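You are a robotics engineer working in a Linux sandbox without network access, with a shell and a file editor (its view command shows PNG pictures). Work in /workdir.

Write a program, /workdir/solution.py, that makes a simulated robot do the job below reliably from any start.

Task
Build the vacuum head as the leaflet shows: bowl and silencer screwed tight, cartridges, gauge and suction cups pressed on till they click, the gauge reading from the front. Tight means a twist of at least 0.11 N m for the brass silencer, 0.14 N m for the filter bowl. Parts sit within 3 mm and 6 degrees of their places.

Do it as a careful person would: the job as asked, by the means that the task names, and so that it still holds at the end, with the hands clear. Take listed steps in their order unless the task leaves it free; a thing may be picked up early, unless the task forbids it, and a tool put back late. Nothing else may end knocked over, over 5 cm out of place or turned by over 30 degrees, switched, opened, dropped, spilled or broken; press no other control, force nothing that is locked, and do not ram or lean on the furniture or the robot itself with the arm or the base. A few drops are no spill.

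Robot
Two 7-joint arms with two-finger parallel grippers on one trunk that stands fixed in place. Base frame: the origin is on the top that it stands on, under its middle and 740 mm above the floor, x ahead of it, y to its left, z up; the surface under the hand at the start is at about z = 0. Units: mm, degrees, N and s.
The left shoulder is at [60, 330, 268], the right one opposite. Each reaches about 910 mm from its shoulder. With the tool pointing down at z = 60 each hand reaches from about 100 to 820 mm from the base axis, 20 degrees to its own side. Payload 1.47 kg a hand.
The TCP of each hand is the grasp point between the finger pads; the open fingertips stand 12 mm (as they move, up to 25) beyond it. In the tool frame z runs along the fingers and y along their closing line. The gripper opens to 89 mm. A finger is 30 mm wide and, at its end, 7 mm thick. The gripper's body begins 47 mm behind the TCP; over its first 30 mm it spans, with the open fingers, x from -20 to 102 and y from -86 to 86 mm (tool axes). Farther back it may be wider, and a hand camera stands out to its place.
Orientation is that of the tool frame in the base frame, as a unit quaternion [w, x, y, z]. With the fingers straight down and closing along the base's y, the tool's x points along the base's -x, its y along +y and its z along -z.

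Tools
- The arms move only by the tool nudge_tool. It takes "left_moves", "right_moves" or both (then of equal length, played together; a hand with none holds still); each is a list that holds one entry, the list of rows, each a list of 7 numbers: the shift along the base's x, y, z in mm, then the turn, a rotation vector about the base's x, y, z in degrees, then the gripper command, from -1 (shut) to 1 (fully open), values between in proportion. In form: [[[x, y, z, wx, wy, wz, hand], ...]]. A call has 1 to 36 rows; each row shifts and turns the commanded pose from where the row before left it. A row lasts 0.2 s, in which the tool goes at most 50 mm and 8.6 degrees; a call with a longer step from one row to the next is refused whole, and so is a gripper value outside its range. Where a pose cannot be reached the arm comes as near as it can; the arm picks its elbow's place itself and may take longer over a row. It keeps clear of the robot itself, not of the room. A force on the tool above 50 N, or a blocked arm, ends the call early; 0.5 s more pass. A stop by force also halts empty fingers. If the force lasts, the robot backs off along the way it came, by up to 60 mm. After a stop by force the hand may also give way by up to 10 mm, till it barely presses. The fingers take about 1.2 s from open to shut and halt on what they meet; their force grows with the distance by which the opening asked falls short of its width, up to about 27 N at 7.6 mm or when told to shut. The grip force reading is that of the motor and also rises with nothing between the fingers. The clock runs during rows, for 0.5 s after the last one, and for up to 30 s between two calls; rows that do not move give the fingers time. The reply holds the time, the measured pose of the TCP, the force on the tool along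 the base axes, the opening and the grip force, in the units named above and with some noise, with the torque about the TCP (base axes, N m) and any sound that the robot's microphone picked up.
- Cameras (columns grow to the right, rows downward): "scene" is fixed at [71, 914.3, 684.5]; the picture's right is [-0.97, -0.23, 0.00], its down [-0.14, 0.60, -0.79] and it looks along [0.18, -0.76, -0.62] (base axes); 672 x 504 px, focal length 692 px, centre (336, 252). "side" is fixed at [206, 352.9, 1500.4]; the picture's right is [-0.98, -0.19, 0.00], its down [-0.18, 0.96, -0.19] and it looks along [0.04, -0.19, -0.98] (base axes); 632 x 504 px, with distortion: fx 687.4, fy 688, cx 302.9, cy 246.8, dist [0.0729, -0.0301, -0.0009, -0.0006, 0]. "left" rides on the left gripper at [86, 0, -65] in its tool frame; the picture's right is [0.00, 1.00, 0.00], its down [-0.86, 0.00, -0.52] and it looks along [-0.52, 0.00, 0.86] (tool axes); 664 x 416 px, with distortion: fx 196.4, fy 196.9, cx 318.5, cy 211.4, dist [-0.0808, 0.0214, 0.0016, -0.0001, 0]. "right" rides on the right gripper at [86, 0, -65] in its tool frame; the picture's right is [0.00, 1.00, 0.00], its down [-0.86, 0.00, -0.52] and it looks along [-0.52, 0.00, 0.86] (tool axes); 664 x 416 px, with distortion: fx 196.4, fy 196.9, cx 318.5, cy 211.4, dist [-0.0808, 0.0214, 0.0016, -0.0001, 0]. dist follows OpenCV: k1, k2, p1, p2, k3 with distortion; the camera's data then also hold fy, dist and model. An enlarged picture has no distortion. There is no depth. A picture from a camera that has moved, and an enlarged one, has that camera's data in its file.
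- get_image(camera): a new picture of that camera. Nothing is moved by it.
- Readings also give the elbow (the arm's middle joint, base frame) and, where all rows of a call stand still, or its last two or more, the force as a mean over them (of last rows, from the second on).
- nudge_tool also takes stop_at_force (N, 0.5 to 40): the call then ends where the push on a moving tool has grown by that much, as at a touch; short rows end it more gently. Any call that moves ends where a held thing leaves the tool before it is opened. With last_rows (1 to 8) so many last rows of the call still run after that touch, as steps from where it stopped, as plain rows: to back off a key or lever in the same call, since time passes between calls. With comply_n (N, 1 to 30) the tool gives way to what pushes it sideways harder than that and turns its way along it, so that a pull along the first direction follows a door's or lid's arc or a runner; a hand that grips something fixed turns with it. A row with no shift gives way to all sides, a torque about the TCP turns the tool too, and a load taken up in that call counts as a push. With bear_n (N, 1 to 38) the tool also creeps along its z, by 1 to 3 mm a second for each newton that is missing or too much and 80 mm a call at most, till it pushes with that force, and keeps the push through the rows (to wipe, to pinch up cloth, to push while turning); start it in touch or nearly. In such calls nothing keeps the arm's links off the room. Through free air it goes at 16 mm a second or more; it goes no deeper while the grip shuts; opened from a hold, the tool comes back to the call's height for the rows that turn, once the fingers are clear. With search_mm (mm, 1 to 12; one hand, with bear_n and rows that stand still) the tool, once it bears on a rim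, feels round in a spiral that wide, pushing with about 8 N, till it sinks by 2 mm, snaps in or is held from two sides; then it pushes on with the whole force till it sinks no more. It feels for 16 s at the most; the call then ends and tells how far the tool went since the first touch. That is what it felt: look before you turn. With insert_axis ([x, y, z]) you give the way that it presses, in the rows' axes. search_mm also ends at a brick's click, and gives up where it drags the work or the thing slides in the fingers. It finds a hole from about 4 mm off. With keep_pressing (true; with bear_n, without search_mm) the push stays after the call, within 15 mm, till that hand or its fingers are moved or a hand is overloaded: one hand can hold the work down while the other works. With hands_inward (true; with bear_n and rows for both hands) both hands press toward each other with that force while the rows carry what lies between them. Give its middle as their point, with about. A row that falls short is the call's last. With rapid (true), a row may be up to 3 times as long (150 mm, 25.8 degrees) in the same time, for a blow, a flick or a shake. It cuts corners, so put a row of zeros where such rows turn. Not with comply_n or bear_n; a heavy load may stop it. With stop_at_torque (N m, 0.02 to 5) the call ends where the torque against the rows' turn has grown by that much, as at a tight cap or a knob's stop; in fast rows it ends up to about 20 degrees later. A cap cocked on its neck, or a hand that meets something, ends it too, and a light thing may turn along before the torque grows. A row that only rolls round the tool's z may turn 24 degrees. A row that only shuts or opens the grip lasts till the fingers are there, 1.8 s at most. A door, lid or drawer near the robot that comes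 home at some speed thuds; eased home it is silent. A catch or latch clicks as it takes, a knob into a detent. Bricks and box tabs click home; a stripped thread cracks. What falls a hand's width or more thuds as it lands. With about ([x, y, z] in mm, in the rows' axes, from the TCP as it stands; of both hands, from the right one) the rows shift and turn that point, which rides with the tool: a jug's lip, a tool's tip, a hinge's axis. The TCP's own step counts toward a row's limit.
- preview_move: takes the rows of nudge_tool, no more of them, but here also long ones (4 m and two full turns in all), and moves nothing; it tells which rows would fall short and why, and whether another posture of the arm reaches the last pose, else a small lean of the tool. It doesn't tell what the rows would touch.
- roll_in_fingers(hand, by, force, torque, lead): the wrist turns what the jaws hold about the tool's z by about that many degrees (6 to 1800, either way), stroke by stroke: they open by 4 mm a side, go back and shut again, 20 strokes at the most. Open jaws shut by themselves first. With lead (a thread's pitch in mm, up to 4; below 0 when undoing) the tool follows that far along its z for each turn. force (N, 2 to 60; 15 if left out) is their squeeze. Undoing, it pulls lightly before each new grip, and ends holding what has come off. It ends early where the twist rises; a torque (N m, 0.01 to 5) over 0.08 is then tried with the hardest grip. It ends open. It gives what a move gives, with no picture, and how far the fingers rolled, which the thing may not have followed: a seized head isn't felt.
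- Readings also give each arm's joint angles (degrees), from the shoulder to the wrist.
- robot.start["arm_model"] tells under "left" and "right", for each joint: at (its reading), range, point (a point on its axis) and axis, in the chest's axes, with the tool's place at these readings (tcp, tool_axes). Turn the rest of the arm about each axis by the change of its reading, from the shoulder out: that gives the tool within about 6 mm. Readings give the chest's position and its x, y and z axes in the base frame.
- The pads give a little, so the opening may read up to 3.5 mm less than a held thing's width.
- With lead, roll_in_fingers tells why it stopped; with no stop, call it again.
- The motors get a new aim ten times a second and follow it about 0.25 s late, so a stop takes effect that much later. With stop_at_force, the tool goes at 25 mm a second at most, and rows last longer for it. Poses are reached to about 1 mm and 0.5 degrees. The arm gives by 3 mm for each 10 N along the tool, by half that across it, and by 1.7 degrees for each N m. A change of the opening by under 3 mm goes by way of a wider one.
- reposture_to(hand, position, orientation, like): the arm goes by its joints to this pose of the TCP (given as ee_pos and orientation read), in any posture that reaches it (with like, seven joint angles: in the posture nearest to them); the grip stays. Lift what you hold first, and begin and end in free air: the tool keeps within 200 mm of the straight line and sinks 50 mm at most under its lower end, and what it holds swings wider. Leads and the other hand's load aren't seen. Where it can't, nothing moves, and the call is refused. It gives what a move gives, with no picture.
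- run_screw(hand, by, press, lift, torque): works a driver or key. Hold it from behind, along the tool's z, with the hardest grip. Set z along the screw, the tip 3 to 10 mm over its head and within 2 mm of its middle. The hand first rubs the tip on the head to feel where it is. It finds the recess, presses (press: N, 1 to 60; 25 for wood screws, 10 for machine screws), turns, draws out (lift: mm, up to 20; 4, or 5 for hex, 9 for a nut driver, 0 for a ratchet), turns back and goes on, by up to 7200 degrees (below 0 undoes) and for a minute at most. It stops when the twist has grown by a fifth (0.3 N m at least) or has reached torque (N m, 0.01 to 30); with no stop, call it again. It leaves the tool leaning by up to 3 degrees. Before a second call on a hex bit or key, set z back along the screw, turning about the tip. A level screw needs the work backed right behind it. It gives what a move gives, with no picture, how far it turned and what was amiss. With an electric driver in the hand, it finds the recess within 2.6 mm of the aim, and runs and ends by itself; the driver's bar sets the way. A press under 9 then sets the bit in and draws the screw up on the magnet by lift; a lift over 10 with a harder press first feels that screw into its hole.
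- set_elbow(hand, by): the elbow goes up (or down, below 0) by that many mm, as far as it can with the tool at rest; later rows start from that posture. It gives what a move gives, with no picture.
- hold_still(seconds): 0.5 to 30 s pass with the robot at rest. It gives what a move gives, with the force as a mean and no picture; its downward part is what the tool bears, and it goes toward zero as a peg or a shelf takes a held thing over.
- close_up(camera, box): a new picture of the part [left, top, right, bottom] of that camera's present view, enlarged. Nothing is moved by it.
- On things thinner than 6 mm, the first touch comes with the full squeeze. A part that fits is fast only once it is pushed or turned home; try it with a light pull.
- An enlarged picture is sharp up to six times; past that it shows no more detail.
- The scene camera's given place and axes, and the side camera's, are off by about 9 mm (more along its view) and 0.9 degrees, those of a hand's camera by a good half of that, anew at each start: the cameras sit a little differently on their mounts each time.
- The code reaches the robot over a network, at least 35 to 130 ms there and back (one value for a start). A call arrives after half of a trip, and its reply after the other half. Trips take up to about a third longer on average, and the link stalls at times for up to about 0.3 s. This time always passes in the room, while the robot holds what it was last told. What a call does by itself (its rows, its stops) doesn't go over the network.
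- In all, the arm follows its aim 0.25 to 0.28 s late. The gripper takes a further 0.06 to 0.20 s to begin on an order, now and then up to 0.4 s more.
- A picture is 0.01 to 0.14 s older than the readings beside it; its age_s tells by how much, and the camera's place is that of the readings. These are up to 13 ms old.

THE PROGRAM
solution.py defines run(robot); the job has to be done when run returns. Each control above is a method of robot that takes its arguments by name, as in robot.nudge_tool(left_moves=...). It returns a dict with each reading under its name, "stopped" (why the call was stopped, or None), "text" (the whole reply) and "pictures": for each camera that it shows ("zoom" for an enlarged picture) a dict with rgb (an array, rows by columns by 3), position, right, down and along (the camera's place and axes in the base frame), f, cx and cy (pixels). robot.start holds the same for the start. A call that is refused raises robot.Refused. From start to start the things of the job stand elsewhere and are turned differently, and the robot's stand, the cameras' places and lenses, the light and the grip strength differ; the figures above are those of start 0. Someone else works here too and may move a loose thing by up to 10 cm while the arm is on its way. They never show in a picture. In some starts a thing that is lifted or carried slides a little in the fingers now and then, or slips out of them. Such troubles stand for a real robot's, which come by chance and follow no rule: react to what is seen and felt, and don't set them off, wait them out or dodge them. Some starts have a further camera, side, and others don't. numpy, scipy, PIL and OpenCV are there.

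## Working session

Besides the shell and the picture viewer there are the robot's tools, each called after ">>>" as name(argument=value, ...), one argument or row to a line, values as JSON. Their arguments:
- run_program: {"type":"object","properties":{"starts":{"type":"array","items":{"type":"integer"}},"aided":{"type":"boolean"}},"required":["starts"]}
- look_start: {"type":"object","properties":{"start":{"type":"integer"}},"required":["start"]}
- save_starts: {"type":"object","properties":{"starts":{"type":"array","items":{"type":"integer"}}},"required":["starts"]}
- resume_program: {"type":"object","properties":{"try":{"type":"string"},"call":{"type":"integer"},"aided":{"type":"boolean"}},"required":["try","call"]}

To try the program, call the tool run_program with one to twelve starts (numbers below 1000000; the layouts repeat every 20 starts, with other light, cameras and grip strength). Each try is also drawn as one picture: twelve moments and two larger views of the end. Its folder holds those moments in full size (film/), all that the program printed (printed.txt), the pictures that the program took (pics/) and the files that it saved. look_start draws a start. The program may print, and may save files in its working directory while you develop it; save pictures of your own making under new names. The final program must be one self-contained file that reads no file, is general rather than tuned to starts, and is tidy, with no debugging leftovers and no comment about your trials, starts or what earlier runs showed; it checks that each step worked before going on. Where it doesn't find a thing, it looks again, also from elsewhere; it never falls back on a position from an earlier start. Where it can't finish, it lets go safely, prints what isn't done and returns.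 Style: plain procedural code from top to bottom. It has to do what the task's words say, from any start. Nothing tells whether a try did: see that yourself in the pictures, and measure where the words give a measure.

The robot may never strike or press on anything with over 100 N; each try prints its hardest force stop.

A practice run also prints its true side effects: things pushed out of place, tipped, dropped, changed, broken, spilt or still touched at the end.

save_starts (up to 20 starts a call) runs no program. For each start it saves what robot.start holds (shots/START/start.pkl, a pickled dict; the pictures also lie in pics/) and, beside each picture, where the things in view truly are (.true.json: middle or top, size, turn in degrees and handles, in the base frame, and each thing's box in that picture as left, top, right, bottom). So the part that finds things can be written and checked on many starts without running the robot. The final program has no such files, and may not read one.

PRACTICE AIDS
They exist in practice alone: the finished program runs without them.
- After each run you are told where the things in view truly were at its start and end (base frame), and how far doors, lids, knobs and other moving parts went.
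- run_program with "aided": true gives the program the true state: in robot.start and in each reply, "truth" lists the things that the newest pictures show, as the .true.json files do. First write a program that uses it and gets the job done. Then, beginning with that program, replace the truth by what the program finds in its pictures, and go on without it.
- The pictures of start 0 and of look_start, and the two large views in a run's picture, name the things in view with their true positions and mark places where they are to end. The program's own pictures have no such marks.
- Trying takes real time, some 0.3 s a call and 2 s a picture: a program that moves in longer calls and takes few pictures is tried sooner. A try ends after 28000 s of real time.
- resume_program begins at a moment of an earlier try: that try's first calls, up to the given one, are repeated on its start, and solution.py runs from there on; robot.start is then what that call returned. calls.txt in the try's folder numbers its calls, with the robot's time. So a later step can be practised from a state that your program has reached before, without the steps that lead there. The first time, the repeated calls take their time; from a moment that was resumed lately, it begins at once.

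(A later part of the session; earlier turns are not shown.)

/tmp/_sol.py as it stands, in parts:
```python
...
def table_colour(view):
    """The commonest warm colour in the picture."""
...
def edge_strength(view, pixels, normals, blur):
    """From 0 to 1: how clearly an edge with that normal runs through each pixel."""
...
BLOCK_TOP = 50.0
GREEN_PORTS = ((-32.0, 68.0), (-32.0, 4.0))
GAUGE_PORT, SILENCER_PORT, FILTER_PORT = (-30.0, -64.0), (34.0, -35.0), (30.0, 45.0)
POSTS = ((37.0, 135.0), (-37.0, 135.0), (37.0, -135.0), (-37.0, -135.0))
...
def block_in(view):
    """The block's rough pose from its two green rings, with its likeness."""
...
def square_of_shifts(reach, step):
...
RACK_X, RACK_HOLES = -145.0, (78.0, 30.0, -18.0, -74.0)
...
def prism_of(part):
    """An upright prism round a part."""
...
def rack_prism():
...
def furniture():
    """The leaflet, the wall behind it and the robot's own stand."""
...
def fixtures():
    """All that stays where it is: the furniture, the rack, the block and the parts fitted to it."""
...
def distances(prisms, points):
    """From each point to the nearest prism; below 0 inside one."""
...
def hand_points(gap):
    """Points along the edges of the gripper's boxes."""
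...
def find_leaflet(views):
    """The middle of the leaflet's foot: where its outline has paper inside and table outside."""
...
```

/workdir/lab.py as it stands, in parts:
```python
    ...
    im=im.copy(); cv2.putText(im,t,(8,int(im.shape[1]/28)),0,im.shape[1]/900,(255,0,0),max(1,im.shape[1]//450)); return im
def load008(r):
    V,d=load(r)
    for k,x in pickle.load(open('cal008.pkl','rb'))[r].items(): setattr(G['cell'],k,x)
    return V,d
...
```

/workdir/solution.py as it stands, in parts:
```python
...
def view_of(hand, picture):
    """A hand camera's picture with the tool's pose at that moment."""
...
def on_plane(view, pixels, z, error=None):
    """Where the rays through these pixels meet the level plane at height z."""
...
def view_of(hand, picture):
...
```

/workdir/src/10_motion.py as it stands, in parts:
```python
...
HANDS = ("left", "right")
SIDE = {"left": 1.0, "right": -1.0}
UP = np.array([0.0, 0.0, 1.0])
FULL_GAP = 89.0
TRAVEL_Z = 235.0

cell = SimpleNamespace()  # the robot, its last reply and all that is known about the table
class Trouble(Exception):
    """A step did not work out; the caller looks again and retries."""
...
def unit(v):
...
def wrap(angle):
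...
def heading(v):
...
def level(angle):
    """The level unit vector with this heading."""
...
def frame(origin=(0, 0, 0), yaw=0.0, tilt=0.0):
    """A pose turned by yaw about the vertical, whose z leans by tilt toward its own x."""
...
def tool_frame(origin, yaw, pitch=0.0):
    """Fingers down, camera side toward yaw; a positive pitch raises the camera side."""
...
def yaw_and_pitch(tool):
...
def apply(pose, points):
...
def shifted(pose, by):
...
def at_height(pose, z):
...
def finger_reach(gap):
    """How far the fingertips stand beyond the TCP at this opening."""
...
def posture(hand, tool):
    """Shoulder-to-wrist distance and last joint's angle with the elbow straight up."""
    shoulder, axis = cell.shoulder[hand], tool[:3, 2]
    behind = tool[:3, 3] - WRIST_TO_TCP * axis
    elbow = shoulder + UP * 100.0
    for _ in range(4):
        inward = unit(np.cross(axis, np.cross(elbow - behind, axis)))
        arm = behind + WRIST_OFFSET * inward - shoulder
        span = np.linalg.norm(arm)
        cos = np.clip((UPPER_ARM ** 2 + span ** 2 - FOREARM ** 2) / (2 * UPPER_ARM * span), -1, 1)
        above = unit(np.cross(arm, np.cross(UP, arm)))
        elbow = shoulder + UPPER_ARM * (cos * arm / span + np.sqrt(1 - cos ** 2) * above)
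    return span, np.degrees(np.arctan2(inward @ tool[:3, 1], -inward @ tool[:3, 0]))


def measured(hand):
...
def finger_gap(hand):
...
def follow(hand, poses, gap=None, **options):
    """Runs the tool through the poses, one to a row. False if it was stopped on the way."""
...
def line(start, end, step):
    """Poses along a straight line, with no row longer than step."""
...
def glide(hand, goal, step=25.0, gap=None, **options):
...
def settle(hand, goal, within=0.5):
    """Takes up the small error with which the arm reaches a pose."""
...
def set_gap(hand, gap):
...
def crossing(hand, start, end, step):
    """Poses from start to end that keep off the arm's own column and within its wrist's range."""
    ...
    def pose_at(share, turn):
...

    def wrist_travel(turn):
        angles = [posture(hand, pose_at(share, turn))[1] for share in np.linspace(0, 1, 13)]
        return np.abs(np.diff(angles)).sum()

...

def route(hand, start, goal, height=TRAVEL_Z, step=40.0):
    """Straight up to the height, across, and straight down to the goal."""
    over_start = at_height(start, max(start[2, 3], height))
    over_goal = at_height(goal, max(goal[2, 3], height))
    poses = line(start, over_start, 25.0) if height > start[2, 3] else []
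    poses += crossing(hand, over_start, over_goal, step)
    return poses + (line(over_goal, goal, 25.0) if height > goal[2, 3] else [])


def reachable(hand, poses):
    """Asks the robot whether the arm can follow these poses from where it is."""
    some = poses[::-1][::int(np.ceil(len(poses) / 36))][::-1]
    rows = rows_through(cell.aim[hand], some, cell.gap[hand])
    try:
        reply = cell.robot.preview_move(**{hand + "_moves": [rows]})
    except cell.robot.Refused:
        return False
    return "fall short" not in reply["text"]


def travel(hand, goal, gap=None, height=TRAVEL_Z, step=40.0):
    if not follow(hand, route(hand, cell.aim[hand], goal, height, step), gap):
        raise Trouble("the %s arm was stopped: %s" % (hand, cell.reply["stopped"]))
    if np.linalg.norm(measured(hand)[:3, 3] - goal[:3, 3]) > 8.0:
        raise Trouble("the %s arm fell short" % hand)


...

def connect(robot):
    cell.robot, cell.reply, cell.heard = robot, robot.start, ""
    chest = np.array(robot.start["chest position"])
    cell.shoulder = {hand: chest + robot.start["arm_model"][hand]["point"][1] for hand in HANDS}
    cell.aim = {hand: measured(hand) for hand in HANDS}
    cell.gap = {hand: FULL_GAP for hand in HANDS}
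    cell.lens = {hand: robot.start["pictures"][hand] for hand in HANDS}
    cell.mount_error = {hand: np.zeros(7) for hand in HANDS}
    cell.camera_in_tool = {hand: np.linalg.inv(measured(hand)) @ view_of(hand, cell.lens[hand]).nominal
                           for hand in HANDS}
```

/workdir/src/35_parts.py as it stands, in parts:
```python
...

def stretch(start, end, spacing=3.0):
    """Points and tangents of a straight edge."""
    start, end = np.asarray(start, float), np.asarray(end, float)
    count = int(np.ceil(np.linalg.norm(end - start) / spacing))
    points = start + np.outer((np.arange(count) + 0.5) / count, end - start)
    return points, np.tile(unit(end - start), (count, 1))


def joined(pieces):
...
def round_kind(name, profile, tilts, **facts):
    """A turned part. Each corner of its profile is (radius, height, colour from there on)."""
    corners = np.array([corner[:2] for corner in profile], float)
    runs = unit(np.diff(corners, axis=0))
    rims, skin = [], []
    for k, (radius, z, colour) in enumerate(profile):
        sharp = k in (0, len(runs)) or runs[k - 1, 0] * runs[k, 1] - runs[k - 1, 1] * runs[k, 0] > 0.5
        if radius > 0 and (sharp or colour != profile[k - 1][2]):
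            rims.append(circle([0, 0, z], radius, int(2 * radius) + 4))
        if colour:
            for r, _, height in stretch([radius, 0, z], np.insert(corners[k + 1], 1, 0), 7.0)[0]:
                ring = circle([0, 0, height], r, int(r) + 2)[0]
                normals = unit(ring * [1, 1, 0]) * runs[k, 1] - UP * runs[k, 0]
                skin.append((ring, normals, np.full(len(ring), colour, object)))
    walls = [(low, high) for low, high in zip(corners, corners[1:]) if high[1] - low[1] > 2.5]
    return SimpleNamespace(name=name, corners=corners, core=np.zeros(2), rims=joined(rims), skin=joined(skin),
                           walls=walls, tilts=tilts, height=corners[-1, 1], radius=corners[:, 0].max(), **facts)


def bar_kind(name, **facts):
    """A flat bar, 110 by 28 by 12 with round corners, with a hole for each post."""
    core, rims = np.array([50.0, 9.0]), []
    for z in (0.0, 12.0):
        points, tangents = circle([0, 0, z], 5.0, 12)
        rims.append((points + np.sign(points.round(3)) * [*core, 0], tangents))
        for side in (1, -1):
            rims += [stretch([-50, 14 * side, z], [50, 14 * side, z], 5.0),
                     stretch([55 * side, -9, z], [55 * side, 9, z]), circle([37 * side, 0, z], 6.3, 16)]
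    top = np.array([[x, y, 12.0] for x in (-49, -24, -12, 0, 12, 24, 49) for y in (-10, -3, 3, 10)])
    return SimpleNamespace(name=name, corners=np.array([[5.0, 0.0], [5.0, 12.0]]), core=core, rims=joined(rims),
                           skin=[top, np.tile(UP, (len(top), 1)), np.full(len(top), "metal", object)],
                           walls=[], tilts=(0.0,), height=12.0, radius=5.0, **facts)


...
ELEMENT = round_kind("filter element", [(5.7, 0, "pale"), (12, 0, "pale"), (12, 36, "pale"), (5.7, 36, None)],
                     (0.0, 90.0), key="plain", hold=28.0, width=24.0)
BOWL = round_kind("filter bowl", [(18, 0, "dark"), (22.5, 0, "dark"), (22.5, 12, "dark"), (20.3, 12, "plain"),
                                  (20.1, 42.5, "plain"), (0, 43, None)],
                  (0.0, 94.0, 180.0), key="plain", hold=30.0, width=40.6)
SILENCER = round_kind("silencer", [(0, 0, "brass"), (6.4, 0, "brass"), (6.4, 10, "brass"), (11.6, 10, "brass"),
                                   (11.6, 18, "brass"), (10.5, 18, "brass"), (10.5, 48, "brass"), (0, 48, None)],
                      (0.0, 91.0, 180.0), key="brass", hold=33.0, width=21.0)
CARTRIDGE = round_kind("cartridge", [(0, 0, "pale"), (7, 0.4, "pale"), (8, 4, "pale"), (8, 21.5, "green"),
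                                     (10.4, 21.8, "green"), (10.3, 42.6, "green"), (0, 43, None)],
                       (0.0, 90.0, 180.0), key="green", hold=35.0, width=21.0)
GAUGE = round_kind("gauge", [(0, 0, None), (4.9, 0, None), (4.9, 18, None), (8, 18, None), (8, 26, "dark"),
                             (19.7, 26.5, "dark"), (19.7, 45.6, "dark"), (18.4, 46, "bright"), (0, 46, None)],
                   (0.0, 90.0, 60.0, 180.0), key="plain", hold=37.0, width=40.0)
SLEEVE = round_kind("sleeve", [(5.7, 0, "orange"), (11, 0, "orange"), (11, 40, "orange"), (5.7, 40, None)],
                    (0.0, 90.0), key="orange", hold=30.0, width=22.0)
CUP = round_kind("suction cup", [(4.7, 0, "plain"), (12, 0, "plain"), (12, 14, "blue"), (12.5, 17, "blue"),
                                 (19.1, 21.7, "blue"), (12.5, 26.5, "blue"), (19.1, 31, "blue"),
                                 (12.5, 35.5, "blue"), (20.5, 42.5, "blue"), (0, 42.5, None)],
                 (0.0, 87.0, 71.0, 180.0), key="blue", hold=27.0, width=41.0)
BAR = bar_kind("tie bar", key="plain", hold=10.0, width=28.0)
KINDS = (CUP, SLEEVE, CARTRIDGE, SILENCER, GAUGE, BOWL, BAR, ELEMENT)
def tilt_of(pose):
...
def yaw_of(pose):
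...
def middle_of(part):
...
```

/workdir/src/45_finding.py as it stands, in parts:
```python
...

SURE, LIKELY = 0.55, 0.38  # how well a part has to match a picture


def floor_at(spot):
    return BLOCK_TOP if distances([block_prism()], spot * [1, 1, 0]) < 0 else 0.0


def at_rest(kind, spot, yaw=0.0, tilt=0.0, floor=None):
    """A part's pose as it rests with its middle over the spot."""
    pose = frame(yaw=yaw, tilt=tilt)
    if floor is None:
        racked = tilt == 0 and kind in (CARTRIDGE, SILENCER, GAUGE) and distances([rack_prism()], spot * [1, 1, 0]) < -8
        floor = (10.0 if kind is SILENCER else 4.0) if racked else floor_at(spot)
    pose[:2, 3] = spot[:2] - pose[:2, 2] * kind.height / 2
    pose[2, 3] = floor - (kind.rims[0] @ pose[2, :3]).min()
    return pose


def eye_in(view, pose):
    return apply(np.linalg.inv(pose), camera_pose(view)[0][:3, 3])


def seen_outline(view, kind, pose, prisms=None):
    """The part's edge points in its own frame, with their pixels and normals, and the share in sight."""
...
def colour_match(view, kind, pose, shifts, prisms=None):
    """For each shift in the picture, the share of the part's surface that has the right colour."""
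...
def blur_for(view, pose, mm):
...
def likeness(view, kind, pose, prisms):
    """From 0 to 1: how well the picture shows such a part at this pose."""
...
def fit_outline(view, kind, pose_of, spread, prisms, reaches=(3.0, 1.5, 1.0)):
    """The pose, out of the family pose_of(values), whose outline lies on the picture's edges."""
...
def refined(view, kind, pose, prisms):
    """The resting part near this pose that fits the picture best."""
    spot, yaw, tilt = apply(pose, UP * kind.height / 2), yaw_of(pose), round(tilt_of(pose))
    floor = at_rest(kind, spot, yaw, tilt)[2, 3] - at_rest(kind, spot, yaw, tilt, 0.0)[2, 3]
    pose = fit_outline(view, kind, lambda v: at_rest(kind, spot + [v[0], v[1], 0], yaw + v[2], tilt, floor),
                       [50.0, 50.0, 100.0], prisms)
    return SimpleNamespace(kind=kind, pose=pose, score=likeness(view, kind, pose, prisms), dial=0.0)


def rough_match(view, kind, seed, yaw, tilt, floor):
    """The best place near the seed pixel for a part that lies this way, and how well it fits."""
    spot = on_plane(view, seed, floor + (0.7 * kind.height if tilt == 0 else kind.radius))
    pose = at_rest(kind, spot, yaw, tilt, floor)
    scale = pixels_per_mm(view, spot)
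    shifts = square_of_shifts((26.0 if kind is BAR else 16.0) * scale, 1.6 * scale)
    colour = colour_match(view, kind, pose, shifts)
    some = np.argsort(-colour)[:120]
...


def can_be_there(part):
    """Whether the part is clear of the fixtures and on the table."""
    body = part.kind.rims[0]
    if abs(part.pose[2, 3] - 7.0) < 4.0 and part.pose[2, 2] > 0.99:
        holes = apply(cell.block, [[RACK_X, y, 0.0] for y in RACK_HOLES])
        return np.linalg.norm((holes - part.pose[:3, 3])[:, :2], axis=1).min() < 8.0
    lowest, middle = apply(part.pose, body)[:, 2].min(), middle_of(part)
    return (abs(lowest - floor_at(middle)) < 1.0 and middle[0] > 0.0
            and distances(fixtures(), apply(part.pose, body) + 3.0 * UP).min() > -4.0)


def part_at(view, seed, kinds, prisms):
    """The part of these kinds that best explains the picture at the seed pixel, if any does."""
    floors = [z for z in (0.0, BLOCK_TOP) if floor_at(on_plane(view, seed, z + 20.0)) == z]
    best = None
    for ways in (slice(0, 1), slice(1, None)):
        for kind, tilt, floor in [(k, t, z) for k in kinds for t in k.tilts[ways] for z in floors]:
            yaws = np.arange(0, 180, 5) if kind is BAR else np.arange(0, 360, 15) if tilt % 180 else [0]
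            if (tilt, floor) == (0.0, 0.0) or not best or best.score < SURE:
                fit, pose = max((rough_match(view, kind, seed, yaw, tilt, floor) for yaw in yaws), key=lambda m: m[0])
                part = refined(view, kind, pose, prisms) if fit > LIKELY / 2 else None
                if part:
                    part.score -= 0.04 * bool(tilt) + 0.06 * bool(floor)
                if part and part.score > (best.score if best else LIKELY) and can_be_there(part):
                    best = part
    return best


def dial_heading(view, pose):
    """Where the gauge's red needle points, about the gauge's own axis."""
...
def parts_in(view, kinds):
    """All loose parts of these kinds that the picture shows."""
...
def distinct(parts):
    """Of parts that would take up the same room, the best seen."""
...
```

```bash
cd /workdir && python3 - <<'EOF'
s=open('/workdir/src/45_finding.py').read()
a=s.index('def at_rest'); b=s.index('def eye_in')
s=s[:a]+'''def floors_under(view, seed, kind, tilt):
    """The heights at which a part seen at this pixel may rest: table, rack hole or block."""
    floors = [z for z in (0.0, BLOCK_TOP) if floor_at(on_plane(view, seed, z + 20.0)) == z]
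    if tilt == 0 and kind in RACKED and distances([rack_prism()], on_plane(view, seed, 40.0) * [1, 1, 0]) < 6.0:
        floors.append(RACKED[kind])
    return floors


def at_rest(kind, spot, yaw=0.0, tilt=0.0, floor=0.0):
    """A part's pose as it rests with its middle over the spot."""
    pose = frame(yaw=yaw, tilt=tilt)
    pose[:2, 3] = spot[:2] - pose[:2, 2] * kind.height / 2
    pose[2, 3] = floor - (kind.rims[0] @ pose[2, :3]).min()
    return pose


def lowest_z(kind, pose):
    return apply(pose, kind.rims[0])[:, 2].min()


'''+s[b:]
s=s.replace("    floor = at_rest(kind, spot, yaw, tilt)[2, 3] - at_rest(kind, spot, yaw, tilt, 0.0)[2, 3]\n","    floor = lowest_z(kind, pose)\n")
s=s.replace("shifts = square_of_shifts((26.0 if kind is BAR else 16.0) * scale, 1.6 * scale)","shifts = square_of_shifts((40.0 if kind is BAR else 16.0) * scale, 1.6 * scale)")
a=s.index('def can_be_there'); b=s.index('def dial_heading')
s=s[:a]+'''def can_be_there(part):
    """Whether the part stands in a hole of the rack, or rests clear of the fixtures."""
    floor, middle = lowest_z(part.kind, part.pose), middle_of(part)
    if 1.0 < floor < 20.0:
        holes = apply(cell.block, [[RACK_X, y, 0.0] for y in RACK_HOLES])
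        return np.linalg.norm((holes - middle)[:, :2], axis=1).min() < 8.0
    return (abs(floor - floor_at(middle)) < 1.0 and middle[0] > 0.0
            and distances(fixtures(), apply(part.pose, part.kind.rims[0]) + 3.0 * UP).min() > -4.0)


def part_at(view, seed, kinds, prisms):
    """The part of these kinds that best explains the picture at the seed pixel, if any does."""
    ways = [(kind, tilt, floor) for kind in kinds for tilt in kind.tilts
            for floor in floors_under(view, seed, kind, tilt)]
    best = None
    for kind, tilt, floor in sorted(ways, key=lambda way: way[1]):
        if tilt and best and best.score > SURE:
            break
        yaws = np.arange(0, 180, 5) if kind is BAR else np.arange(0, 360, 15) if tilt % 180 else [0]
        fit, pose = max((rough_match(view, kind, seed, yaw, tilt, floor) for yaw in yaws), key=lambda m: m[0])
        if fit > LIKELY / 2:
            part = refined(view, kind, pose, prisms)
            part.score -= 0.04 * bool(tilt) + (0.15 if kind.key == "plain" else 0.05) * (floor == BLOCK_TOP)
            if part.score > (best.score if best else LIKELY) and can_be_there(part):
                best = part
    return best


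'''+s[b:]
s=s.replace("SURE, LIKELY = 0.55, 0.38","SURE, LIKELY = 0.62, 0.4").replace("def floor_at","RACKED = {CARTRIDGE: 4.0, GAUGE: 4.0, SILENCER: 10.0}  # the height of a foot in the rack\n\n\ndef floor_at").replace("picture\n\n\nRACKED","picture\nRACKED")
open('/workdir/src/45_finding.py','w').write(s)

s=open('/workdir/src/35_parts.py').read()
s=s.replace('def stretch(','''class Kind(SimpleNamespace):
    """The shape, colours and grip of one sort of part."""
    __eq__, __hash__ = object.__eq__, object.__hash__


def stretch(''').replace('''return SimpleNamespace(name=name, corners=corners, core=np.zeros(2), rims=joined(rims), skin=joined(skin),
                           walls''','''return Kind(name=name, corners=corners, core=np.zeros(2), rims=joined(rims), skin=joined(skin),
                walls''').replace('''return SimpleNamespace(name=name, corners=np.array([[5.0, 0.0], [5.0, 12.0]]), core=core, rims=joined(rims),
                           skin''','''return Kind(name=name, corners=np.array([[5.0, 0.0], [5.0, 12.0]]), core=core, rims=joined(rims),
                skin''').replace('''                           walls=[], tilts''','''                walls=[], tilts''')
open('/workdir/src/35_parts.py','w').write(s)

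s=open('/workdir/src/10_motion.py').read()
s=s.replace('''    """Shoulder-to-wrist distance and last joint's angle with the elbow straight up."""''','''    """Shoulder-to-wrist distance, last joint's angle and the wrist's place, with the elbow straight up."""''')
s=s.replace("return span, np.degrees(np.arctan2(inward @ tool[:3, 1], -inward @ tool[:3, 0]))","return span, np.degrees(np.arctan2(inward @ tool[:3, 1], -inward @ tool[:3, 0])), shoulder + arm")
a=s.index('    def wrist_travel'); b=s.index('    track = ')
s=s[:a]+'''    def last_joint_after(turn):
        angles = [posture(hand, pose_at(share, turn))[1] for share in np.linspace(0, 1, 13)]
        reading = -SIDE[hand] * cell.reply[hand + "_joint angles"][6]
        here = np.allclose(start[:2], cell.aim[hand][:2])
        return abs((reading + wrap(angles[0] - reading) if here else angles[0]) + wrap(np.diff(angles)).sum())

    short = wrap(yaw1 - yaw0)
    turn = min((short, short - np.copysign(360.0, short)), key=last_joint_after)
'''+s[b:]
a=s.index('def route'); b=s.index('def reachable')
s=s[:a]+'''def route(hand, start, goal, height, step):
    """Straight up to the height, across, and straight down to the goal."""
    over_start = at_height(start, max(start[2, 3], height))
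    over_goal = at_height(goal, max(goal[2, 3], height))
    poses = line(start, over_start, 20.0) if height > start[2, 3] else []
    poses += crossing(hand, over_start, over_goal, step)
    return poses + (line(over_goal, goal, 20.0) if height > goal[2, 3] else [])


'''+s[b:]
a=s.index('def travel'); b=s.index('def connect')
s=s[:a]+s[b:]
s=s.replace("TRAVEL_Z = 235.0\n","")
s=s.replace("    cell.lens = ","    cell.holding = {hand: None for hand in HANDS}\n    cell.lens = ")
s=s.rstrip()+'''
    cell.table_colour = {hand: table_colour(view_of(hand, cell.lens[hand])) for hand in HANDS}
    cell.block, cell.block_for, cell.leaflet = None, {}, None
    cell.hand, cell.parts, cell.fitted = "right", [], []


'''
open('/workdir/src/10_motion.py','w').write(s)
EOF
cat > src/50_travel.py <<'EOF'
# ---------------------------------------------------------------- moving about

def obstacles(but=None):
    return fixtures() + [prism_of(part) for part in cell.parts if part is not but]


def clear_route(hand, start, goal, gap, load=None, but=None):
    """The lowest route on which the hand, and the part that it holds, pass well over everything."""
    points = hand_points(gap)[::3]
    if load:
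        points = np.concatenate([points, apply(load.held, load.kind.rims[0][::4])])
    prisms = obstacles(but) if cell.leaflet is not None else None
    for height in (125.0, 170.0, 215.0, 265.0, 320.0) if prisms else (215.0,):
        poses = route(hand, start, goal, height, 30.0 if load else 42.0)
        level_part = [pose for pose in poses if pose[2, 3] > height - 1.0]
        if not prisms:
            return poses
        room = np.array([distances(prisms, apply(pose, points)).min() for pose in level_part])
        at_ends = min(distances(prisms, apply(at_height(end, 320.0), points)).min() for end in (start, goal))
        if room.min() > min(22.0, at_ends - 1.0):
            break
    return poses


def travel(hand, goal, gap=None):
    """Moves the hand to the goal over all that stands on the table."""
    load = cell.holding[hand]
    opening = load.kind.width if load else max(cell.gap[hand], gap or 0.0)
    if not follow(hand, clear_route(hand, cell.aim[hand], goal, opening, load), gap):
        raise Trouble("the %s arm was stopped: %s" % (hand, cell.reply["stopped"]))
    if np.linalg.norm(measured(hand)[:3, 3] - goal[:3, 3]) > 10.0:
        raise Trouble("the %s arm fell short" % hand)


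def rest_pose(hand):
    outward = 55.0 * SIDE[hand]
    return tool_frame(cell.shoulder[hand] * [1, 1, 0] + 330.0 * level(outward) + UP * 330.0, outward)


def park(hand):
    """Takes the arm out to its own side."""
    rest = rest_pose(hand)
    if np.linalg.norm(cell.aim[hand][:3, 3] - rest[:3, 3]) > 20.0:
        follow(hand, clear_route(hand, cell.aim[hand], rest, cell.gap[hand]))


def work_with(hand):
    """Sends the other arm aside and takes the block's place as this arm has measured it."""
    park("left" if hand == "right" else "right")
    cell.hand, cell.block = hand, cell.block_for.get(hand, cell.block)


def viewpoint(hand, spot, height, yaw):
    """The pose nearest to this one, fingers down, that the arm takes with ease."""
    out = (spot - cell.shoulder[hand]) * [1, 1, 0]
    radius = np.clip(np.linalg.norm(out), 250.0, 740.0 - 0.38 * height)
    return tool_frame(cell.shoulder[hand] * [1, 1, 0] + radius * unit(out) + UP * height,
                      heading(out) + np.clip(wrap(yaw - heading(out)), -135.0, 135.0))


EOF
cat > src/55_survey.py <<'EOF'
# ---------------------------------------------------------------- looking round

STOCK = {ELEMENT: 1, SILENCER: 1, BOWL: 1, CARTRIDGE: 2, GAUGE: 1, SLEEVE: 4, BAR: 2, CUP: 4}
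LOOKOUTS = ((-30, 30), (-30, 300), (70, 90), (-170, 140), (120, 330), (-170, 360), (0, 520))


def find_block():
    """Sets the block's rough pose from the first pictures, or else from new ones."""
    score, block = max((block_in(view_of(hand, cell.lens[hand])) for hand in HANDS), key=lambda found: found[0])
    for hand, y in [(hand, y * SIDE[hand]) for y in (0.0, 250.0, 480.0) for hand in HANDS]:
        if score > 0.6:
            break
        work_with(hand)
        travel(hand, viewpoint(hand, np.array([380.0, y, 0.0]), 350.0, 90.0 * SIDE[hand]))
        score, block = block_in(look(hand, np.array([380.0, y, 0.0]), 300.0))
    if score <= 0.6:
        raise Trouble("the block was not found")
    cell.block = block


def calibrate(hand):
    """Looks at the block's rings from four sides to learn the camera's mounting and the block's pose."""
    for more in (0.0, 25.0):
        views = []
        for y, height, turn in ((0, 150, -120), (-110, 165, -40), (0, 250, 40), (110, 165, 120)):
            spot = apply(cell.block, [0, -y * SIDE[hand], 0])
            yaw = heading(spot - cell.shoulder[hand]) - SIDE[hand] * (turn - more)
            travel(hand, viewpoint(hand, spot, height + more, yaw))
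            views.append(look(hand, apply(cell.block, UP * BLOCK_TOP), 105.0))
        cell.mount_error[hand] = np.zeros(7)
        block, agreeing = fit_rings(views, cell.block)
        if agreeing > 0.75:
            cell.block = cell.block_for[hand] = block
            return
    raise Trouble("the block's rings were not made out")


def overview(hand, spot):
    """A wide picture of the table round the spot."""
    work_with(hand)
    travel(hand, viewpoint(hand, spot, 340.0, 90.0 * SIDE[hand]), FULL_GAP)
    return look(hand, apply(measured(hand), [10.0, 0.0, 340.0]), 235.0)


def lookout(hand, x, y):
    return apply(cell.block, [x, y * SIDE[hand], 0.0])


def still_loose(kind):
    in_hand = [load for load in cell.holding.values() if load]
    return STOCK[kind] - sum(part.kind is kind for part in cell.fitted + in_hand)


def known(kind):
    return [part for part in cell.parts if part.kind is kind]


def take_stock(view):
    """Brings the list of loose parts up to date with a picture."""
    fresh, prisms = parts_in(view, [kind for kind in KINDS if still_loose(kind)]), fixtures()
    older = []
    for part in cell.parts:
        same = [new for new in fresh if new.kind is part.kind and np.linalg.norm(middle_of(new) - middle_of(part)) < 12]
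        others = prisms + [prism_of(other) for other in cell.parts if other is not part]
        gone = (seen_outline(view, part.kind, part.pose, others)[3] > 0.8
                and refined(view, part.kind, part.pose, others).score < 0.6 * LIKELY)
        if not same and not gone:
            older.append(part)
    cell.parts = distinct(fresh + older)
    ranked = sorted(cell.parts, key=lambda part: -part.score - 0.1 * any(part is new for new in fresh))
    cell.parts = [part for kind in KINDS for part in [p for p in ranked if p.kind is kind][:still_loose(kind)]]
    return fresh


def search(kinds, near=None):
    """Looks from one place after another, first where a part was last, till all of these kinds are seen."""
    hands = sorted(HANDS, key=lambda hand: hand != cell.hand)
    spots = [(hand, lookout(hand, *spot)) for some in (LOOKOUTS[:2], LOOKOUTS[2:]) for hand in hands for spot in some]
    for hand, spot in ([] if near is None else [(cell.hand, near)]) + spots:
        if all(sum(part.score > LIKELY + 0.05 for part in known(kind)) >= still_loose(kind) for kind in kinds):
            return
        take_stock(overview(hand, spot))


def look_round():
    """Finds the block, the leaflet and the loose parts."""
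    find_block()
    views = []
    for hand in ("right", "left"):
        work_with(hand)
        calibrate(hand)
        views += [overview(hand, lookout(hand, *spot)) for spot in LOOKOUTS[:2]]
    cell.leaflet = find_leaflet(views)
    for view in views:
        take_stock(view)
    search(KINDS)


EOF
cat > src/60_planning.py <<'EOF'
# ---------------------------------------------------------------- choosing a grip

SLACK = 14.0  # how much wider than a part the fingers come down
LEAST_ROOM = 2.5


def grip_on(kind, tilt, pitch, aside=0.0):
    """The part's pose in the tool frame when it rests at this tilt and is gripped at this pitch."""
    pose = at_rest(kind, np.zeros(3), 0.0, tilt)
    hold = apply(pose, UP * kind.hold) + [aside, 0.0, 0.0]
    depth = min(14.0 if tilt else 8.0, hold[2] - 2.0)
    corner = -12.0 * np.clip(pitch / 45.0, -1, 1)
    tool = tool_frame([0, 0, 0], 0.0, pitch)
    above_lowest = (15.0 - abs(corner)) * abs(np.sin(np.radians(pitch)))
    tool[:3, 3] = hold - apply(tool, [corner, 0.0, finger_reach(kind.width)]) + UP * (above_lowest - depth)
    return np.linalg.inv(tool) @ pose


def grips_between(kind, from_tilt, to_tilt):
    """The grips worth trying for a move from one way of resting to another."""
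    lying = [tilt for tilt in (from_tilt, to_tilt) if tilt % 180]
    if lying:
        pitches = (0, 20, -20) if from_tilt == to_tilt else (45, -45, 40, -40, 50, -50)
        return [grip_on(kind, side * lying[0], pitch) for side in (1, -1) for pitch in pitches]
    asides = (0, 20, -20) if kind is BAR else (0,)
    return [grip_on(kind, from_tilt, pitch, aside) for pitch in (0, 15, -15, 30, -30) for aside in asides]


def crowding(tool, points, prisms):
    """A cost for how near the hand comes to things; infinite if it would touch."""
    points = apply(tool, points)
    room = distances(prisms, points)
    if room.min() < LEAST_ROOM or points[:, 2].min() < 1.0:
        return np.inf
    near = np.maximum(14.0 - room, 0.0) ** 2
    return near.max() / 20.0 + near.sum() / 500.0


def strain(hand, tool):
    """A cost for how near the arm comes to the ends of its range; infinite beyond them."""
    span, last_joint, wrist = posture(hand, tool)
    span_above = posture(hand, at_height(tool, max(tool[2, 3] + 50.0, 190.0)))[0]
    if span < 115.0 or span_above > 645.0 or abs(last_joint) > 170.0 or distances(furniture()[:2], wrist) < 55.0:
        return np.inf
    return ((max(220.0 - span, 0.0) / 30.0) ** 2 + (max(span_above - 580.0, 0.0) / 30.0) ** 2
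            + (max(abs(last_joint) - 100.0, 0.0) / 25.0) ** 2 + abs(yaw_and_pitch(tool)[1]) / 12.0)


def stances(kind, pose, held, prisms, spins=None):
    """The ways to have the hand at a part with this grip: (spin about its axis, tool pose, cost for each hand)."""
    if spins is None:
        spins = (0, 180) if kind is BAR or abs(pose[2, 2]) < 0.9 else range(0, 360, 15)
    points = hand_points(kind.width + SLACK)
    prisms = [p for p in prisms if distances([p], at_height(pose, 0.0)[:3, 3]) < 260.0]
    found = []
    for spin in spins:
        tool = pose @ frame(yaw=spin) @ np.linalg.inv(held)
        costs = {hand: strain(hand, tool) if tool[2, 2] < -0.6 else np.inf for hand in HANDS}
        if min(costs.values()) < np.inf:
            near = crowding(tool, points, prisms)
            found.append((spin, tool, {hand: cost + near for hand, cost in costs.items()}))
    return found


def moves_for(part, goals, aligned):
    """All ways to take the part to one of the goals; aligned, the gauge must end reading from the front."""
    kind, prisms, moves = part.kind, obstacles(but=part), []
    for held in grips_between(kind, abs(round(tilt_of(part.pose))), abs(round(tilt_of(goals[0])))):
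        picks = [pick for pick in stances(kind, part.pose, held, prisms) if min(pick[2].values()) < np.inf]
        for goal in goals if picks else []:
            places = None if aligned else stances(kind, goal, held, prisms)
            for spin, grasp, pick_cost in picks:
                for goal_spin, release, place_cost in (
                        stances(kind, goal, held, prisms, [spin + FRONT_DIAL - part.dial]) if aligned else places):
                    turn = abs(wrap(yaw_and_pitch(release)[0] - yaw_and_pitch(grasp)[0])) / 200.0
                    way = np.linalg.norm(release[:3, 3] - grasp[:3, 3]) / 200.0
                    doubt = 10.0 * max(0.5 - part.score, 0.0) + abs(held[0, 3]) / 10.0 * (kind is BAR)
                    moves += [SimpleNamespace(hand=hand, part=part, held=held, grasp=grasp, release=release,
                                              goal=goal @ frame(yaw=goal_spin),
                                              cost=pick_cost[hand] + place_cost[hand] + turn + way + doubt
                                              + 0.7 * (hand != cell.hand))
                              for hand in HANDS if pick_cost[hand] + place_cost[hand] < np.inf]
    return moves


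def over(tool):
    """The pose above a grip from which the part is looked at."""
    return shifted(tool, UP * 70.0)


def first_feasible(moves, entry):
    """The cheapest move that the robot says it can make; moves like one that it cannot are passed over."""
    moves = sorted(moves, key=lambda move: move.cost)
    for hand in dict.fromkeys(move.hand for move in moves):
        work_with(hand)
        failed = []
        for move in moves:
            if len(failed) >= 14:
                break
            if move.hand != hand or any(np.allclose(end, bad, atol=0.2) for end in (move.grasp, move.release)
                                        for bad in failed):
                continue
            kind, hover = move.part.kind, shifted(move.release, UP * entry)
            load = SimpleNamespace(kind=kind, held=move.held)
            way = clear_route(hand, cell.aim[hand], over(move.grasp), kind.width + SLACK)
            way += line(over(move.grasp), move.grasp, 25.0)
            if not reachable(hand, way):
                failed.append(move.grasp)
                continue
            way += clear_route(hand, move.grasp, hover, kind.width, load, move.part) + line(hover, move.release, 25.0)
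            if reachable(hand, way):
                return move
            failed.append(move.release)
    return None


def free_spots(seat, but=None):
    """A few roomy places on the table from which an arm can go on to the seat."""
    spots = np.array([[x, y, 0.0] for x in np.arange(180.0, 600.0, 30.0) for y in np.arange(-450.0, 680.0, 30.0)])
    room = distances(obstacles(but), spots)
    reach = np.array([np.linalg.norm((spots - cell.shoulder[hand])[:, :2], axis=1) for hand in HANDS
                      if np.linalg.norm((seat[:3, 3] - cell.shoulder[hand])[:2]) < 670.0])
    cost = (np.linalg.norm(spots - seat[:3, 3], axis=1) + 5.0 * np.maximum(90.0 - room, 0.0)
            + 1000.0 * ((room < 45.0) | ~((reach > 260.0) & (reach < 590.0)).any(0)))
    chosen = []
    for spot in spots[np.argsort(cost)]:
        if len(chosen) < 4 and all(np.linalg.norm(spot - other) > 130.0 for other in chosen):
            chosen.append(spot)
    return chosen


def next_move(step):
    """Straight to the seat if that can be done; else to a free spot, standing if possible, else lying."""
    kind, seat = step.kind, seat_of(step)
    standing = [part for part in known(kind) if part.pose[2, 2] > 0.99]
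    move = first_feasible([move for part in standing for move in moves_for(part, [seat], kind is GAUGE)],
                          step.entry + HOVER)
    if move:
        move.to_seat = True
        return move
    for tilt in kind.tilts[:2]:
        moves = []
        for part in known(kind):
            rests = abs(round(tilt_of(part.pose)))
            lies = rests if tilt and rests % 180 else tilt
            goals = [at_rest(kind, spot, yaw, lies) for spot in free_spots(seat, part)
                     for yaw in (range(0, 360, 45) if lies or kind is BAR else [0])]
            if rests - lies < 180:
                moves += moves_for(part, goals, False)
        move = first_feasible(moves, HOVER)
        if move:
            move.to_seat = False
            return move
    return None


EOF
cat > src/70_handling.py <<'EOF'
# ---------------------------------------------------------------- picking and placing

HOVER = 8.0  # how far over its first touch a part is held for a last look
FRONT_DIAL = -135.0  # the needle's heading on the block when the gauge reads from the front


def same_part(fresh, part):
    """The part among those just seen, with its pose spun like the known one's; None if it has moved."""
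    for new in fresh:
        if (new.kind is part.kind and np.linalg.norm(middle_of(new) - middle_of(part)) < 8.0
                and new.pose[:3, 2] @ part.pose[:3, 2] > 0.96):
            return new
    return None


def spun_to(pose, tool, held):
    """The part's pose turned about its own axis to suit this grip and tool pose."""
    wanted = np.linalg.inv(pose) @ tool @ held
    return pose @ frame(yaw=yaw_of(wanted))


def grip_pose(part, tool, held):
    """The tool pose near this one that has the part in this grip."""
    spin = yaw_of(np.linalg.inv(part.pose) @ tool @ held)
    if part.kind is BAR or abs(part.pose[2, 2]) < 0.9:
        spin = 180.0 * round(spin / 180.0)
    return part.pose @ frame(yaw=spin) @ np.linalg.inv(held)


def descend(hand, goal, force=6.0):
    """Goes to the goal slowly; False if it touched something first."""
    return glide(hand, goal, 4.0, stop_at_force=force)


def rise(hand, by):
    glide(hand, shifted(cell.aim[hand], UP * by), 12.0)


def close_on(hand, kind, pose):
    """Shuts the fingers on the part at this pose and notes how it sits in them."""
    set_gap(hand, 0.0)
    if abs(finger_gap(hand) - kind.width) > 4.0:
        set_gap(hand, kind.width + SLACK)
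        raise Trouble("the fingers did not close on the %s" % kind.name)
    held = np.linalg.inv(measured(hand)) @ pose
    held[1, 3] = 0.0
    cell.holding[hand] = SimpleNamespace(kind=kind, held=held, seen=held, dial=0.0)


def pick(move):
    """Looks at the part from above, comes down round it, looks again and grips it."""
    hand, kind = move.hand, move.part.kind
    travel(hand, over(move.grasp), kind.width + SLACK)
    part = same_part(take_stock(look(hand, middle_of(move.part), 85.0)), move.part)
    cell.parts = [other for other in cell.parts if other is not move.part]
    if part is None:
        raise Trouble("the %s is not where it was" % kind.name)
    grasp = grip_pose(part, move.grasp, move.held)
    if crowding(grasp, hand_points(kind.width + SLACK - 2.0), obstacles(but=part)) == np.inf:
        raise Trouble("there is no room for that grip on the %s" % kind.name)
    glide(hand, over(grasp), 10.0)
    if not descend(hand, grasp):
        raise Trouble("the hand touched something on its way to the %s" % kind.name)
    settle(hand, grasp)
    view = look(hand, middle_of(part), 50.0 + kind.core[0] / 2)
    near = refined(view, kind, part.pose, fixtures())
    cell.parts = [other for other in cell.parts if other is not part]
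    if near.score < 0.6 * LIKELY or np.linalg.norm(middle_of(near) - middle_of(part)) > 3.0:
        raise Trouble("the %s has moved" % kind.name)
    close_on(hand, kind, grip_pose(part, grasp, move.held) @ move.held)
    cell.holding[hand].seen = seen_in_hand(hand)[0]


def seen_in_hand(hand):
    """The held part's pose in the tool frame as the camera shows it, and how well that fits."""
    load = cell.holding[hand]
    kind, tool = load.kind, measured(hand)
    view = look(hand, apply(tool @ load.seen, UP * kind.height / 2), 50.0 + kind.core[0] / 2)
    prisms, pivot = fixtures(), apply(load.seen, UP * kind.hold)

    def slid(x, z, angle):
        return tool @ frame(pivot + [x, 0.0, z], 0.0, angle) @ frame(-pivot) @ load.seen

    def best_from(start):
        pose = fit_outline(view, kind, lambda v: slid(*(start + v)), [3.0, 3.0, 3.0], prisms)
        return likeness(view, kind, pose, prisms), pose

    def roughly(start):
        _, pixels, normals, _ = seen_outline(view, kind, slid(*start))
        return (edge_strength(view, pixels, normals, blur_for(view, tool, 1.2)).mean()
                * colour_match(view, kind, slid(*start), np.zeros((1, 2)))[0])

    score, pose = best_from(np.zeros(3))
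    if score < getattr(load, "score", 0.0) - 0.12:
        starts = [np.array([x, z, angle]) for x in np.arange(-12.0, 13.0, 3.0) for z in np.arange(-9.0, 19.0, 3.0)
                  for angle in np.arange(-30.0, 31.0, 10.0)]
        score, pose = max([(score, pose)] + [best_from(start) for start in sorted(starts, key=roughly)[-5:]],
                          key=lambda fit: fit[0])
    load.score = getattr(load, "score", score)
    if kind is GAUGE:
        load.dial = dial_heading(view, pose)
    return np.linalg.inv(tool) @ pose, score


def has_part(hand):
    load = cell.holding[hand]
    return bool(load) and finger_gap(hand) > 0.4 * load.kind.width


def check_grip(hand):
    """Makes sure that the part is still in the fingers, and follows it if it has slid."""
    load = cell.holding[hand]
    if not has_part(hand):
        raise Trouble("the %s slipped out" % load.kind.name)
    seen, score = seen_in_hand(hand)
    ends = [[0.0, 0.0, 0.0], [load.kind.core[0], 0.0, load.kind.height]]
    if score > 0.6 * LIKELY and np.abs(apply(seen, ends) - apply(load.seen, ends)).max() > 1.0:
        load.held, load.seen = seen @ np.linalg.inv(load.seen) @ load.held, seen


def let_go(hand):
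    """Opens the fingers a little and draws the hand up."""
    load, cell.holding[hand] = cell.holding[hand], None
    set_gap(hand, max(finger_gap(hand), load.kind.width) + SLACK - 2.0)
    rise(hand, 65.0)


def set_down(hand, goal):
    """Lowers the held part on to the table at this pose."""
    load = cell.holding[hand]
    travel(hand, shifted(goal @ np.linalg.inv(load.held), UP * 2 * HOVER))
    check_grip(hand)
    glide(hand, shifted(goal @ np.linalg.inv(load.held), UP * HOVER), 8.0)
    glide(hand, shifted(goal @ np.linalg.inv(load.held), UP * -4.0), 0.8, stop_at_force=3.0)
    let_go(hand)
    take_stock(look(hand, goal[:3, 3] + UP * 15.0, 85.0))


# ---------------------------------------------------------------- fitting

def seat_of(step):
    return cell.block @ frame([*step.port, step.z])


def height_over(hand, seat):
    """How far the held part's foot is above the seat."""
    return (measured(hand) @ cell.holding[hand].held)[2, 3] - seat[2, 3]


def bear(hand, force, rows=4, **options):
    follow(hand, [cell.aim[hand]] * rows, bear_n=force, insert_axis=[0.0, 0.0, -1.0], **options)


def lined_up(hand, step, spin):
    """The tool pose that has the held part on its seat."""
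    load = cell.holding[hand]
    if step.kind is GAUGE:
        spin = FRONT_DIAL - load.dial
    return seat_of(step) @ frame(yaw=spin) @ np.linalg.inv(load.held)


def insert(hand, step, spin):
    """Lowers the held part into its seat till it meets its thread, its catch or its stop."""
    seat = seat_of(step)
    for _ in range(3):
        check_grip(hand)
        home = lined_up(hand, step, spin)
        hover = shifted(home, UP * (step.entry + HOVER))
        glide(hand, hover, 8.0)
        settle(hand, hover, 0.35)
        for _ in range(3):
            rest = height_over(hand, seat) - step.stop
            if rest > 1.5 and has_part(hand):
                glide(hand, shifted(cell.aim[hand], -UP * (rest + 3.0)), 3.0 if rest > 40 else 1.5, stop_at_force=5.0)
            if height_over(hand, seat) - step.stop > 1.5 and has_part(hand):
                bear(hand, 10.0, search_mm=5.0)
        if not has_part(hand) or height_over(hand, seat) - step.stop < 2.5:
            return
        glide(hand, at_height(cell.aim[hand], hover[2, 3]), 6.0)
    raise Trouble("the %s did not go in" % step.kind.name)


def press_home(hand, step):
    """Pushes the part till it clicks."""
    for force in (14.0, 19.0, 23.0, 26.0):
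        if "snap" not in cell.heard and has_part(hand):
            bear(hand, force, 6)


def screw_home(hand, step):
    """Regrips the part squarely and turns it in till it is tight."""
    kind, seat = step.kind, seat_of(step)
    cell.holding[hand] = None
    set_gap(hand, kind.width + 9.0)
    yaw = yaw_and_pitch(viewpoint(hand, seat[:3, 3], 100.0, yaw_and_pitch(cell.aim[hand])[0]))[0]
    outward = heading(seat[:3, 3] - cell.shoulder[hand])
    yaw = outward + np.clip(wrap(yaw - outward), -80.0, 80.0)
    square = frame(seat[:3, 3] + UP * step.stop, yaw) @ np.linalg.inv(grip_on(kind, 0.0, 0.0))
    glide(hand, square, 5.0)
    settle(hand, square, 0.35)
    turned, needed = 0.0, 360.0 * step.stop / step.lead
    while turned < needed + 720.0:
        cell.reply = cell.robot.roll_in_fingers(hand=hand, by=360.0, force=27.0, torque=step.torque, lead=step.lead)
        cell.aim[hand], cell.gap[hand] = measured(hand), finger_gap(hand)
        turned += abs(cell.reply["fingers rolled"])
        if cell.reply["stopped"]:
            return "torque" in cell.reply["stopped"]
    return False


def seen_over_seat(hand, step, spin):
    """How far above its seat the camera shows the part; None if it is not on the seat."""
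    kind, seat, prisms = step.kind, seat_of(step) @ frame(yaw=spin), fixtures()
    view = look(hand, seat[:3, 3] + UP * kind.height / 2, 55.0 + kind.core[0] / 2)
    heights = np.arange(-2.0, step.entry + 3.0)
    rough = max(heights, key=lambda z: likeness(view, kind, shifted(seat, UP * z), prisms))
    pose = fit_outline(view, kind, lambda v: shifted(seat, v + UP * rough), [0.1, 0.1, 50.0], prisms, (1.5, 1.0))
    return pose[2, 3] - seat[2, 3] if likeness(view, kind, pose, prisms) > 0.7 * LIKELY else None


def fit_held(hand, step, move):
    """Takes the held part to its seat and makes it fast."""
    spin = yaw_of(np.linalg.inv(seat_of(step)) @ move.goal)
    travel(hand, shifted(lined_up(hand, step, spin), UP * (step.entry + HOVER)))
    cell.heard = ""
    insert(hand, step, spin)
    if step.lead:
        fast = screw_home(hand, step)
        rise(hand, 65.0)
    else:
        if step.clicks:
            press_home(hand, step)
        fast = "snap" in cell.heard or not step.clicks
        let_go(hand)
    height = seen_over_seat(hand, step, spin)
    print("%s: fast %s, height %s" % (step.kind.name, fast, height and round(height, 1)))
    cell.fitted.append(SimpleNamespace(kind=step.kind, pose=seat_of(step)))
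    return True


EOF
cat > src/90_main.py <<'EOF'
# ---------------------------------------------------------------- the job

def leaflet_steps():
    """The parts in the leaflet's order: the seat, and how far over it a part first touches and first stops."""
    def step(kind, port, z, entry, stop=0.0, clicks=False, lead=0.0, torque=0.0):
        return SimpleNamespace(kind=kind, port=port, z=z, entry=entry, stop=stop, clicks=clicks, lead=lead,
                               torque=torque)

    return ([step(ELEMENT, FILTER_PORT, 50.0, 23.0),
             step(SILENCER, SILENCER_PORT, 40.0, 10.0, 5.0, lead=1.5, torque=0.16),
             step(BOWL, FILTER_PORT, 50.0, 36.0, 6.0, lead=2.0, torque=0.19)]
            + [step(CARTRIDGE, port, 29.0, 21.0, 7.0, clicks=True) for port in GREEN_PORTS]
            + [step(GAUGE, GAUGE_PORT, 32.0, 18.0, 7.0, clicks=True)]
            + [step(SLEEVE, post, 50.0, 70.0) for post in POSTS[::-1]]
            + [step(BAR, (0.0, y), 90.0, 30.0) for y in (135.0, -135.0)]
            + [step(CUP, post, 102.0, 18.0, 6.0, clicks=True) for post in POSTS])


def recover(hand):
    """After a step went wrong: gets the hand free, empty and up."""
    if cell.holding[hand]:
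        let_go(hand)
    else:
        rise(hand, max(140.0 - cell.aim[hand][2, 3], 1.0))


def carry_out(step):
    """Fits one part, looking again and retrying as needed."""
    last_seen = None
    for _ in range(10):
        try:
            if last_seen is not None or not known(step.kind):
                search([step.kind], last_seen)
            move = next_move(step)
            if move is None:
                cell.parts = []
                search(KINDS)
                continue
            last_seen = middle_of(move.part)
            pick(move)
            if not move.to_seat:
                set_down(move.hand, move.goal)
                last_seen = move.goal[:3, 3]
            elif fit_held(move.hand, step, move):
                return True
        except Trouble as trouble:
            print("retrying:", trouble)
            last_seen = measured(cell.hand)[:3, 3]
            recover(cell.hand)
    return False


def run(robot):
    connect(robot)
    steps = leaflet_steps()
    try:
        look_round()
        while steps and carry_out(steps[0]):
            steps.pop(0)
    except (Trouble, robot.Refused) as trouble:
        print("stopped:", trouble)
        recover(cell.hand)
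    for hand in sorted(HANDS, key=lambda hand: hand != cell.hand):
        park(hand)
    print("not done: " + ", ".join(step.kind.name for step in steps) if steps else "the vacuum head is built")
EOF
cat > dev.py <<'EOF'


# ======== development logger (not part of the final program)
import pickle as _pickle, time as _time, sys as _sys, builtins as _b
_LOG, _CALLS, _EV = [], [], []
def _stack():
    f, names = _sys._getframe(2), []
    while f and f.f_code.co_name not in ('run', '_run'):
        if not f.f_code.co_name.startswith(('_', '<')): names.append(f.f_code.co_name)
        f = f.f_back
    return '<'.join(names[:4])
def _plain(p): return dict(kind=p.kind.name, **{k: v for k, v in p.__dict__.items() if k != 'kind'})
def print(*a):
    t = '%4.0f #%d v%d ' % (cell.reply['clock'], len(_CALLS), len(_LOG)) + ' '.join(map(str, a)); _EV.append(t)
    open('events.txt', 'a').write(t + '\n')
class _Robot:
    def __init__(s, r): s.r, s.start, s.Refused, s.truth = r, r.start, r.Refused, None
    def __getattr__(s, name):
        def call(**kw):
            rec = dict(name=name, kw=kw, where=_stack(), nview=len(_LOG)); _CALLS.append(rec)
            r = getattr(s.r, name)(**kw)
            rec['reply'] = {k: v for k, v in r.items() if k not in ('pictures', 'arm_model')}
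            if name == 'close_up': s.truth = r.get('truth')
            return r
        return call
_look = look
def look(hand, target, radius):
    v = _look(hand, target, radius)
    d = dict(v.__dict__); d['rgb'] = cv2.imencode('.png', v.rgb)[1]; d['cache'] = {}
    f = _sys._getframe(1)
    d.update(tag=f.f_code.co_name + '<' + f.f_back.f_code.co_name, truth=cell.robot.truth, clock=cell.reply['clock'], target=target, ncall=len(_CALLS),
             parts=[_plain(p) for p in cell.parts], fitted=[_plain(p) for p in cell.fitted], block=cell.block,
             holding=cell.holding[hand] and _plain(cell.holding[hand]))
    _LOG.append(d)
    return v
_next_move = next_move
def next_move(step):
    t = _time.time(); n = len(_CALLS); m = _next_move(step)
    print('PLAN', step.kind.name, m and '%s seat=%d cost %.1f at %s grasp %s release %s' % (m.hand, m.to_seat, m.cost, middle_of(m.part).round(), np.round(yaw_and_pitch(m.grasp)), np.round(yaw_and_pitch(m.release))), 'calls', len(_CALLS) - n, '%.1fs' % (_time.time() - t))
    return m
_fit_rings = fit_rings
def fit_rings(views, block):
    b, a = _fit_rings(views, block); print('CAL', views[0].hand, b[:2, 3].round(2), round(yaw_of(b), 2), cell.mount_error[views[0].hand].round(1), round(a, 2)); return b, a
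_seen_in_hand = seen_in_hand
def seen_in_hand(hand):
    l = cell.holding[hand]; s, sc = _seen_in_hand(hand); d = np.linalg.inv(l.seen) @ s
    print('  inhand', l.kind.name, 'dx %.1f dz %.1f tilt %.1f score %.2f gap %.1f' % (d[0, 3], d[2, 3], tilt_of(d), sc, finger_gap(hand)), 'dial %.0f' % l.dial if l.kind is GAUGE else ''); return s, sc
_run = run
def run(robot):
    t0 = _time.time()
    try:
        _run(_Robot(robot))
    finally:
        keep = {k: v for k, v in cell.__dict__.items() if k in ('block', 'block_for', 'leaflet', 'mount_error', 'shoulder', 'camera_in_tool', 'table_colour')}
        _pickle.dump(dict(views=_LOG, calls=_CALLS, cell=keep, start={k: v for k, v in robot.start.items()}), open('log.pkl', 'wb'))
        _b.print('real %.0f sim %.0f retries %d |' % (_time.time() - t0, cell.reply['clock'], sum('retrying' in e for e in _EV)), _EV[-1] if _EV else '')
EOF
cat > build.sh <<'EOF'
#!/bin/bash
# ./build.sh dev|final
cd /workdir; if [ "$1" = final ]; then cat src/*.py > solution.py; else cat src/*.py dev.py > solution.py; fi; python3 -c "import ast;ast.parse(open('solution.py').read())"; wc -l solution.py
EOF
chmod +x build.sh; ./build.sh dev; sed -i 's/def load008(r):/def load008(r):/' lab.py; python3 ev008.py | grep -E 'MISS|!!'
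```

```text
1598 solution.py
3 rvey 4.8s cup80 cup80 bar72 sle67 car66 ele60 cup58 gau51 sil50 ele42 t90 !!336 MISS car
6  cup 0.1s cup68 MISS cup
14 idge 0.4s ele71 car62 t90 MISS sle
8 auge 1.2s gau77 sil49 MISS car
15 idge 0.7s ele61 car58 t90 MISS sle
17 bowl 0.6s bow54 MISS sle sle
3 rvey 3.0s cup83 cup70 ele68 car68 sle66 gau62 car58 sil52 ele46 t90 !!321 
17 idge 0.2s car72 car71 MISS sil
3 rvey 3.7s bar79 sle75 cup73 sle70 car65 cup65 sil59 gau53 ele52 t90 !!507 car46 
6  cup 0.1s cup72 MISS cup
```

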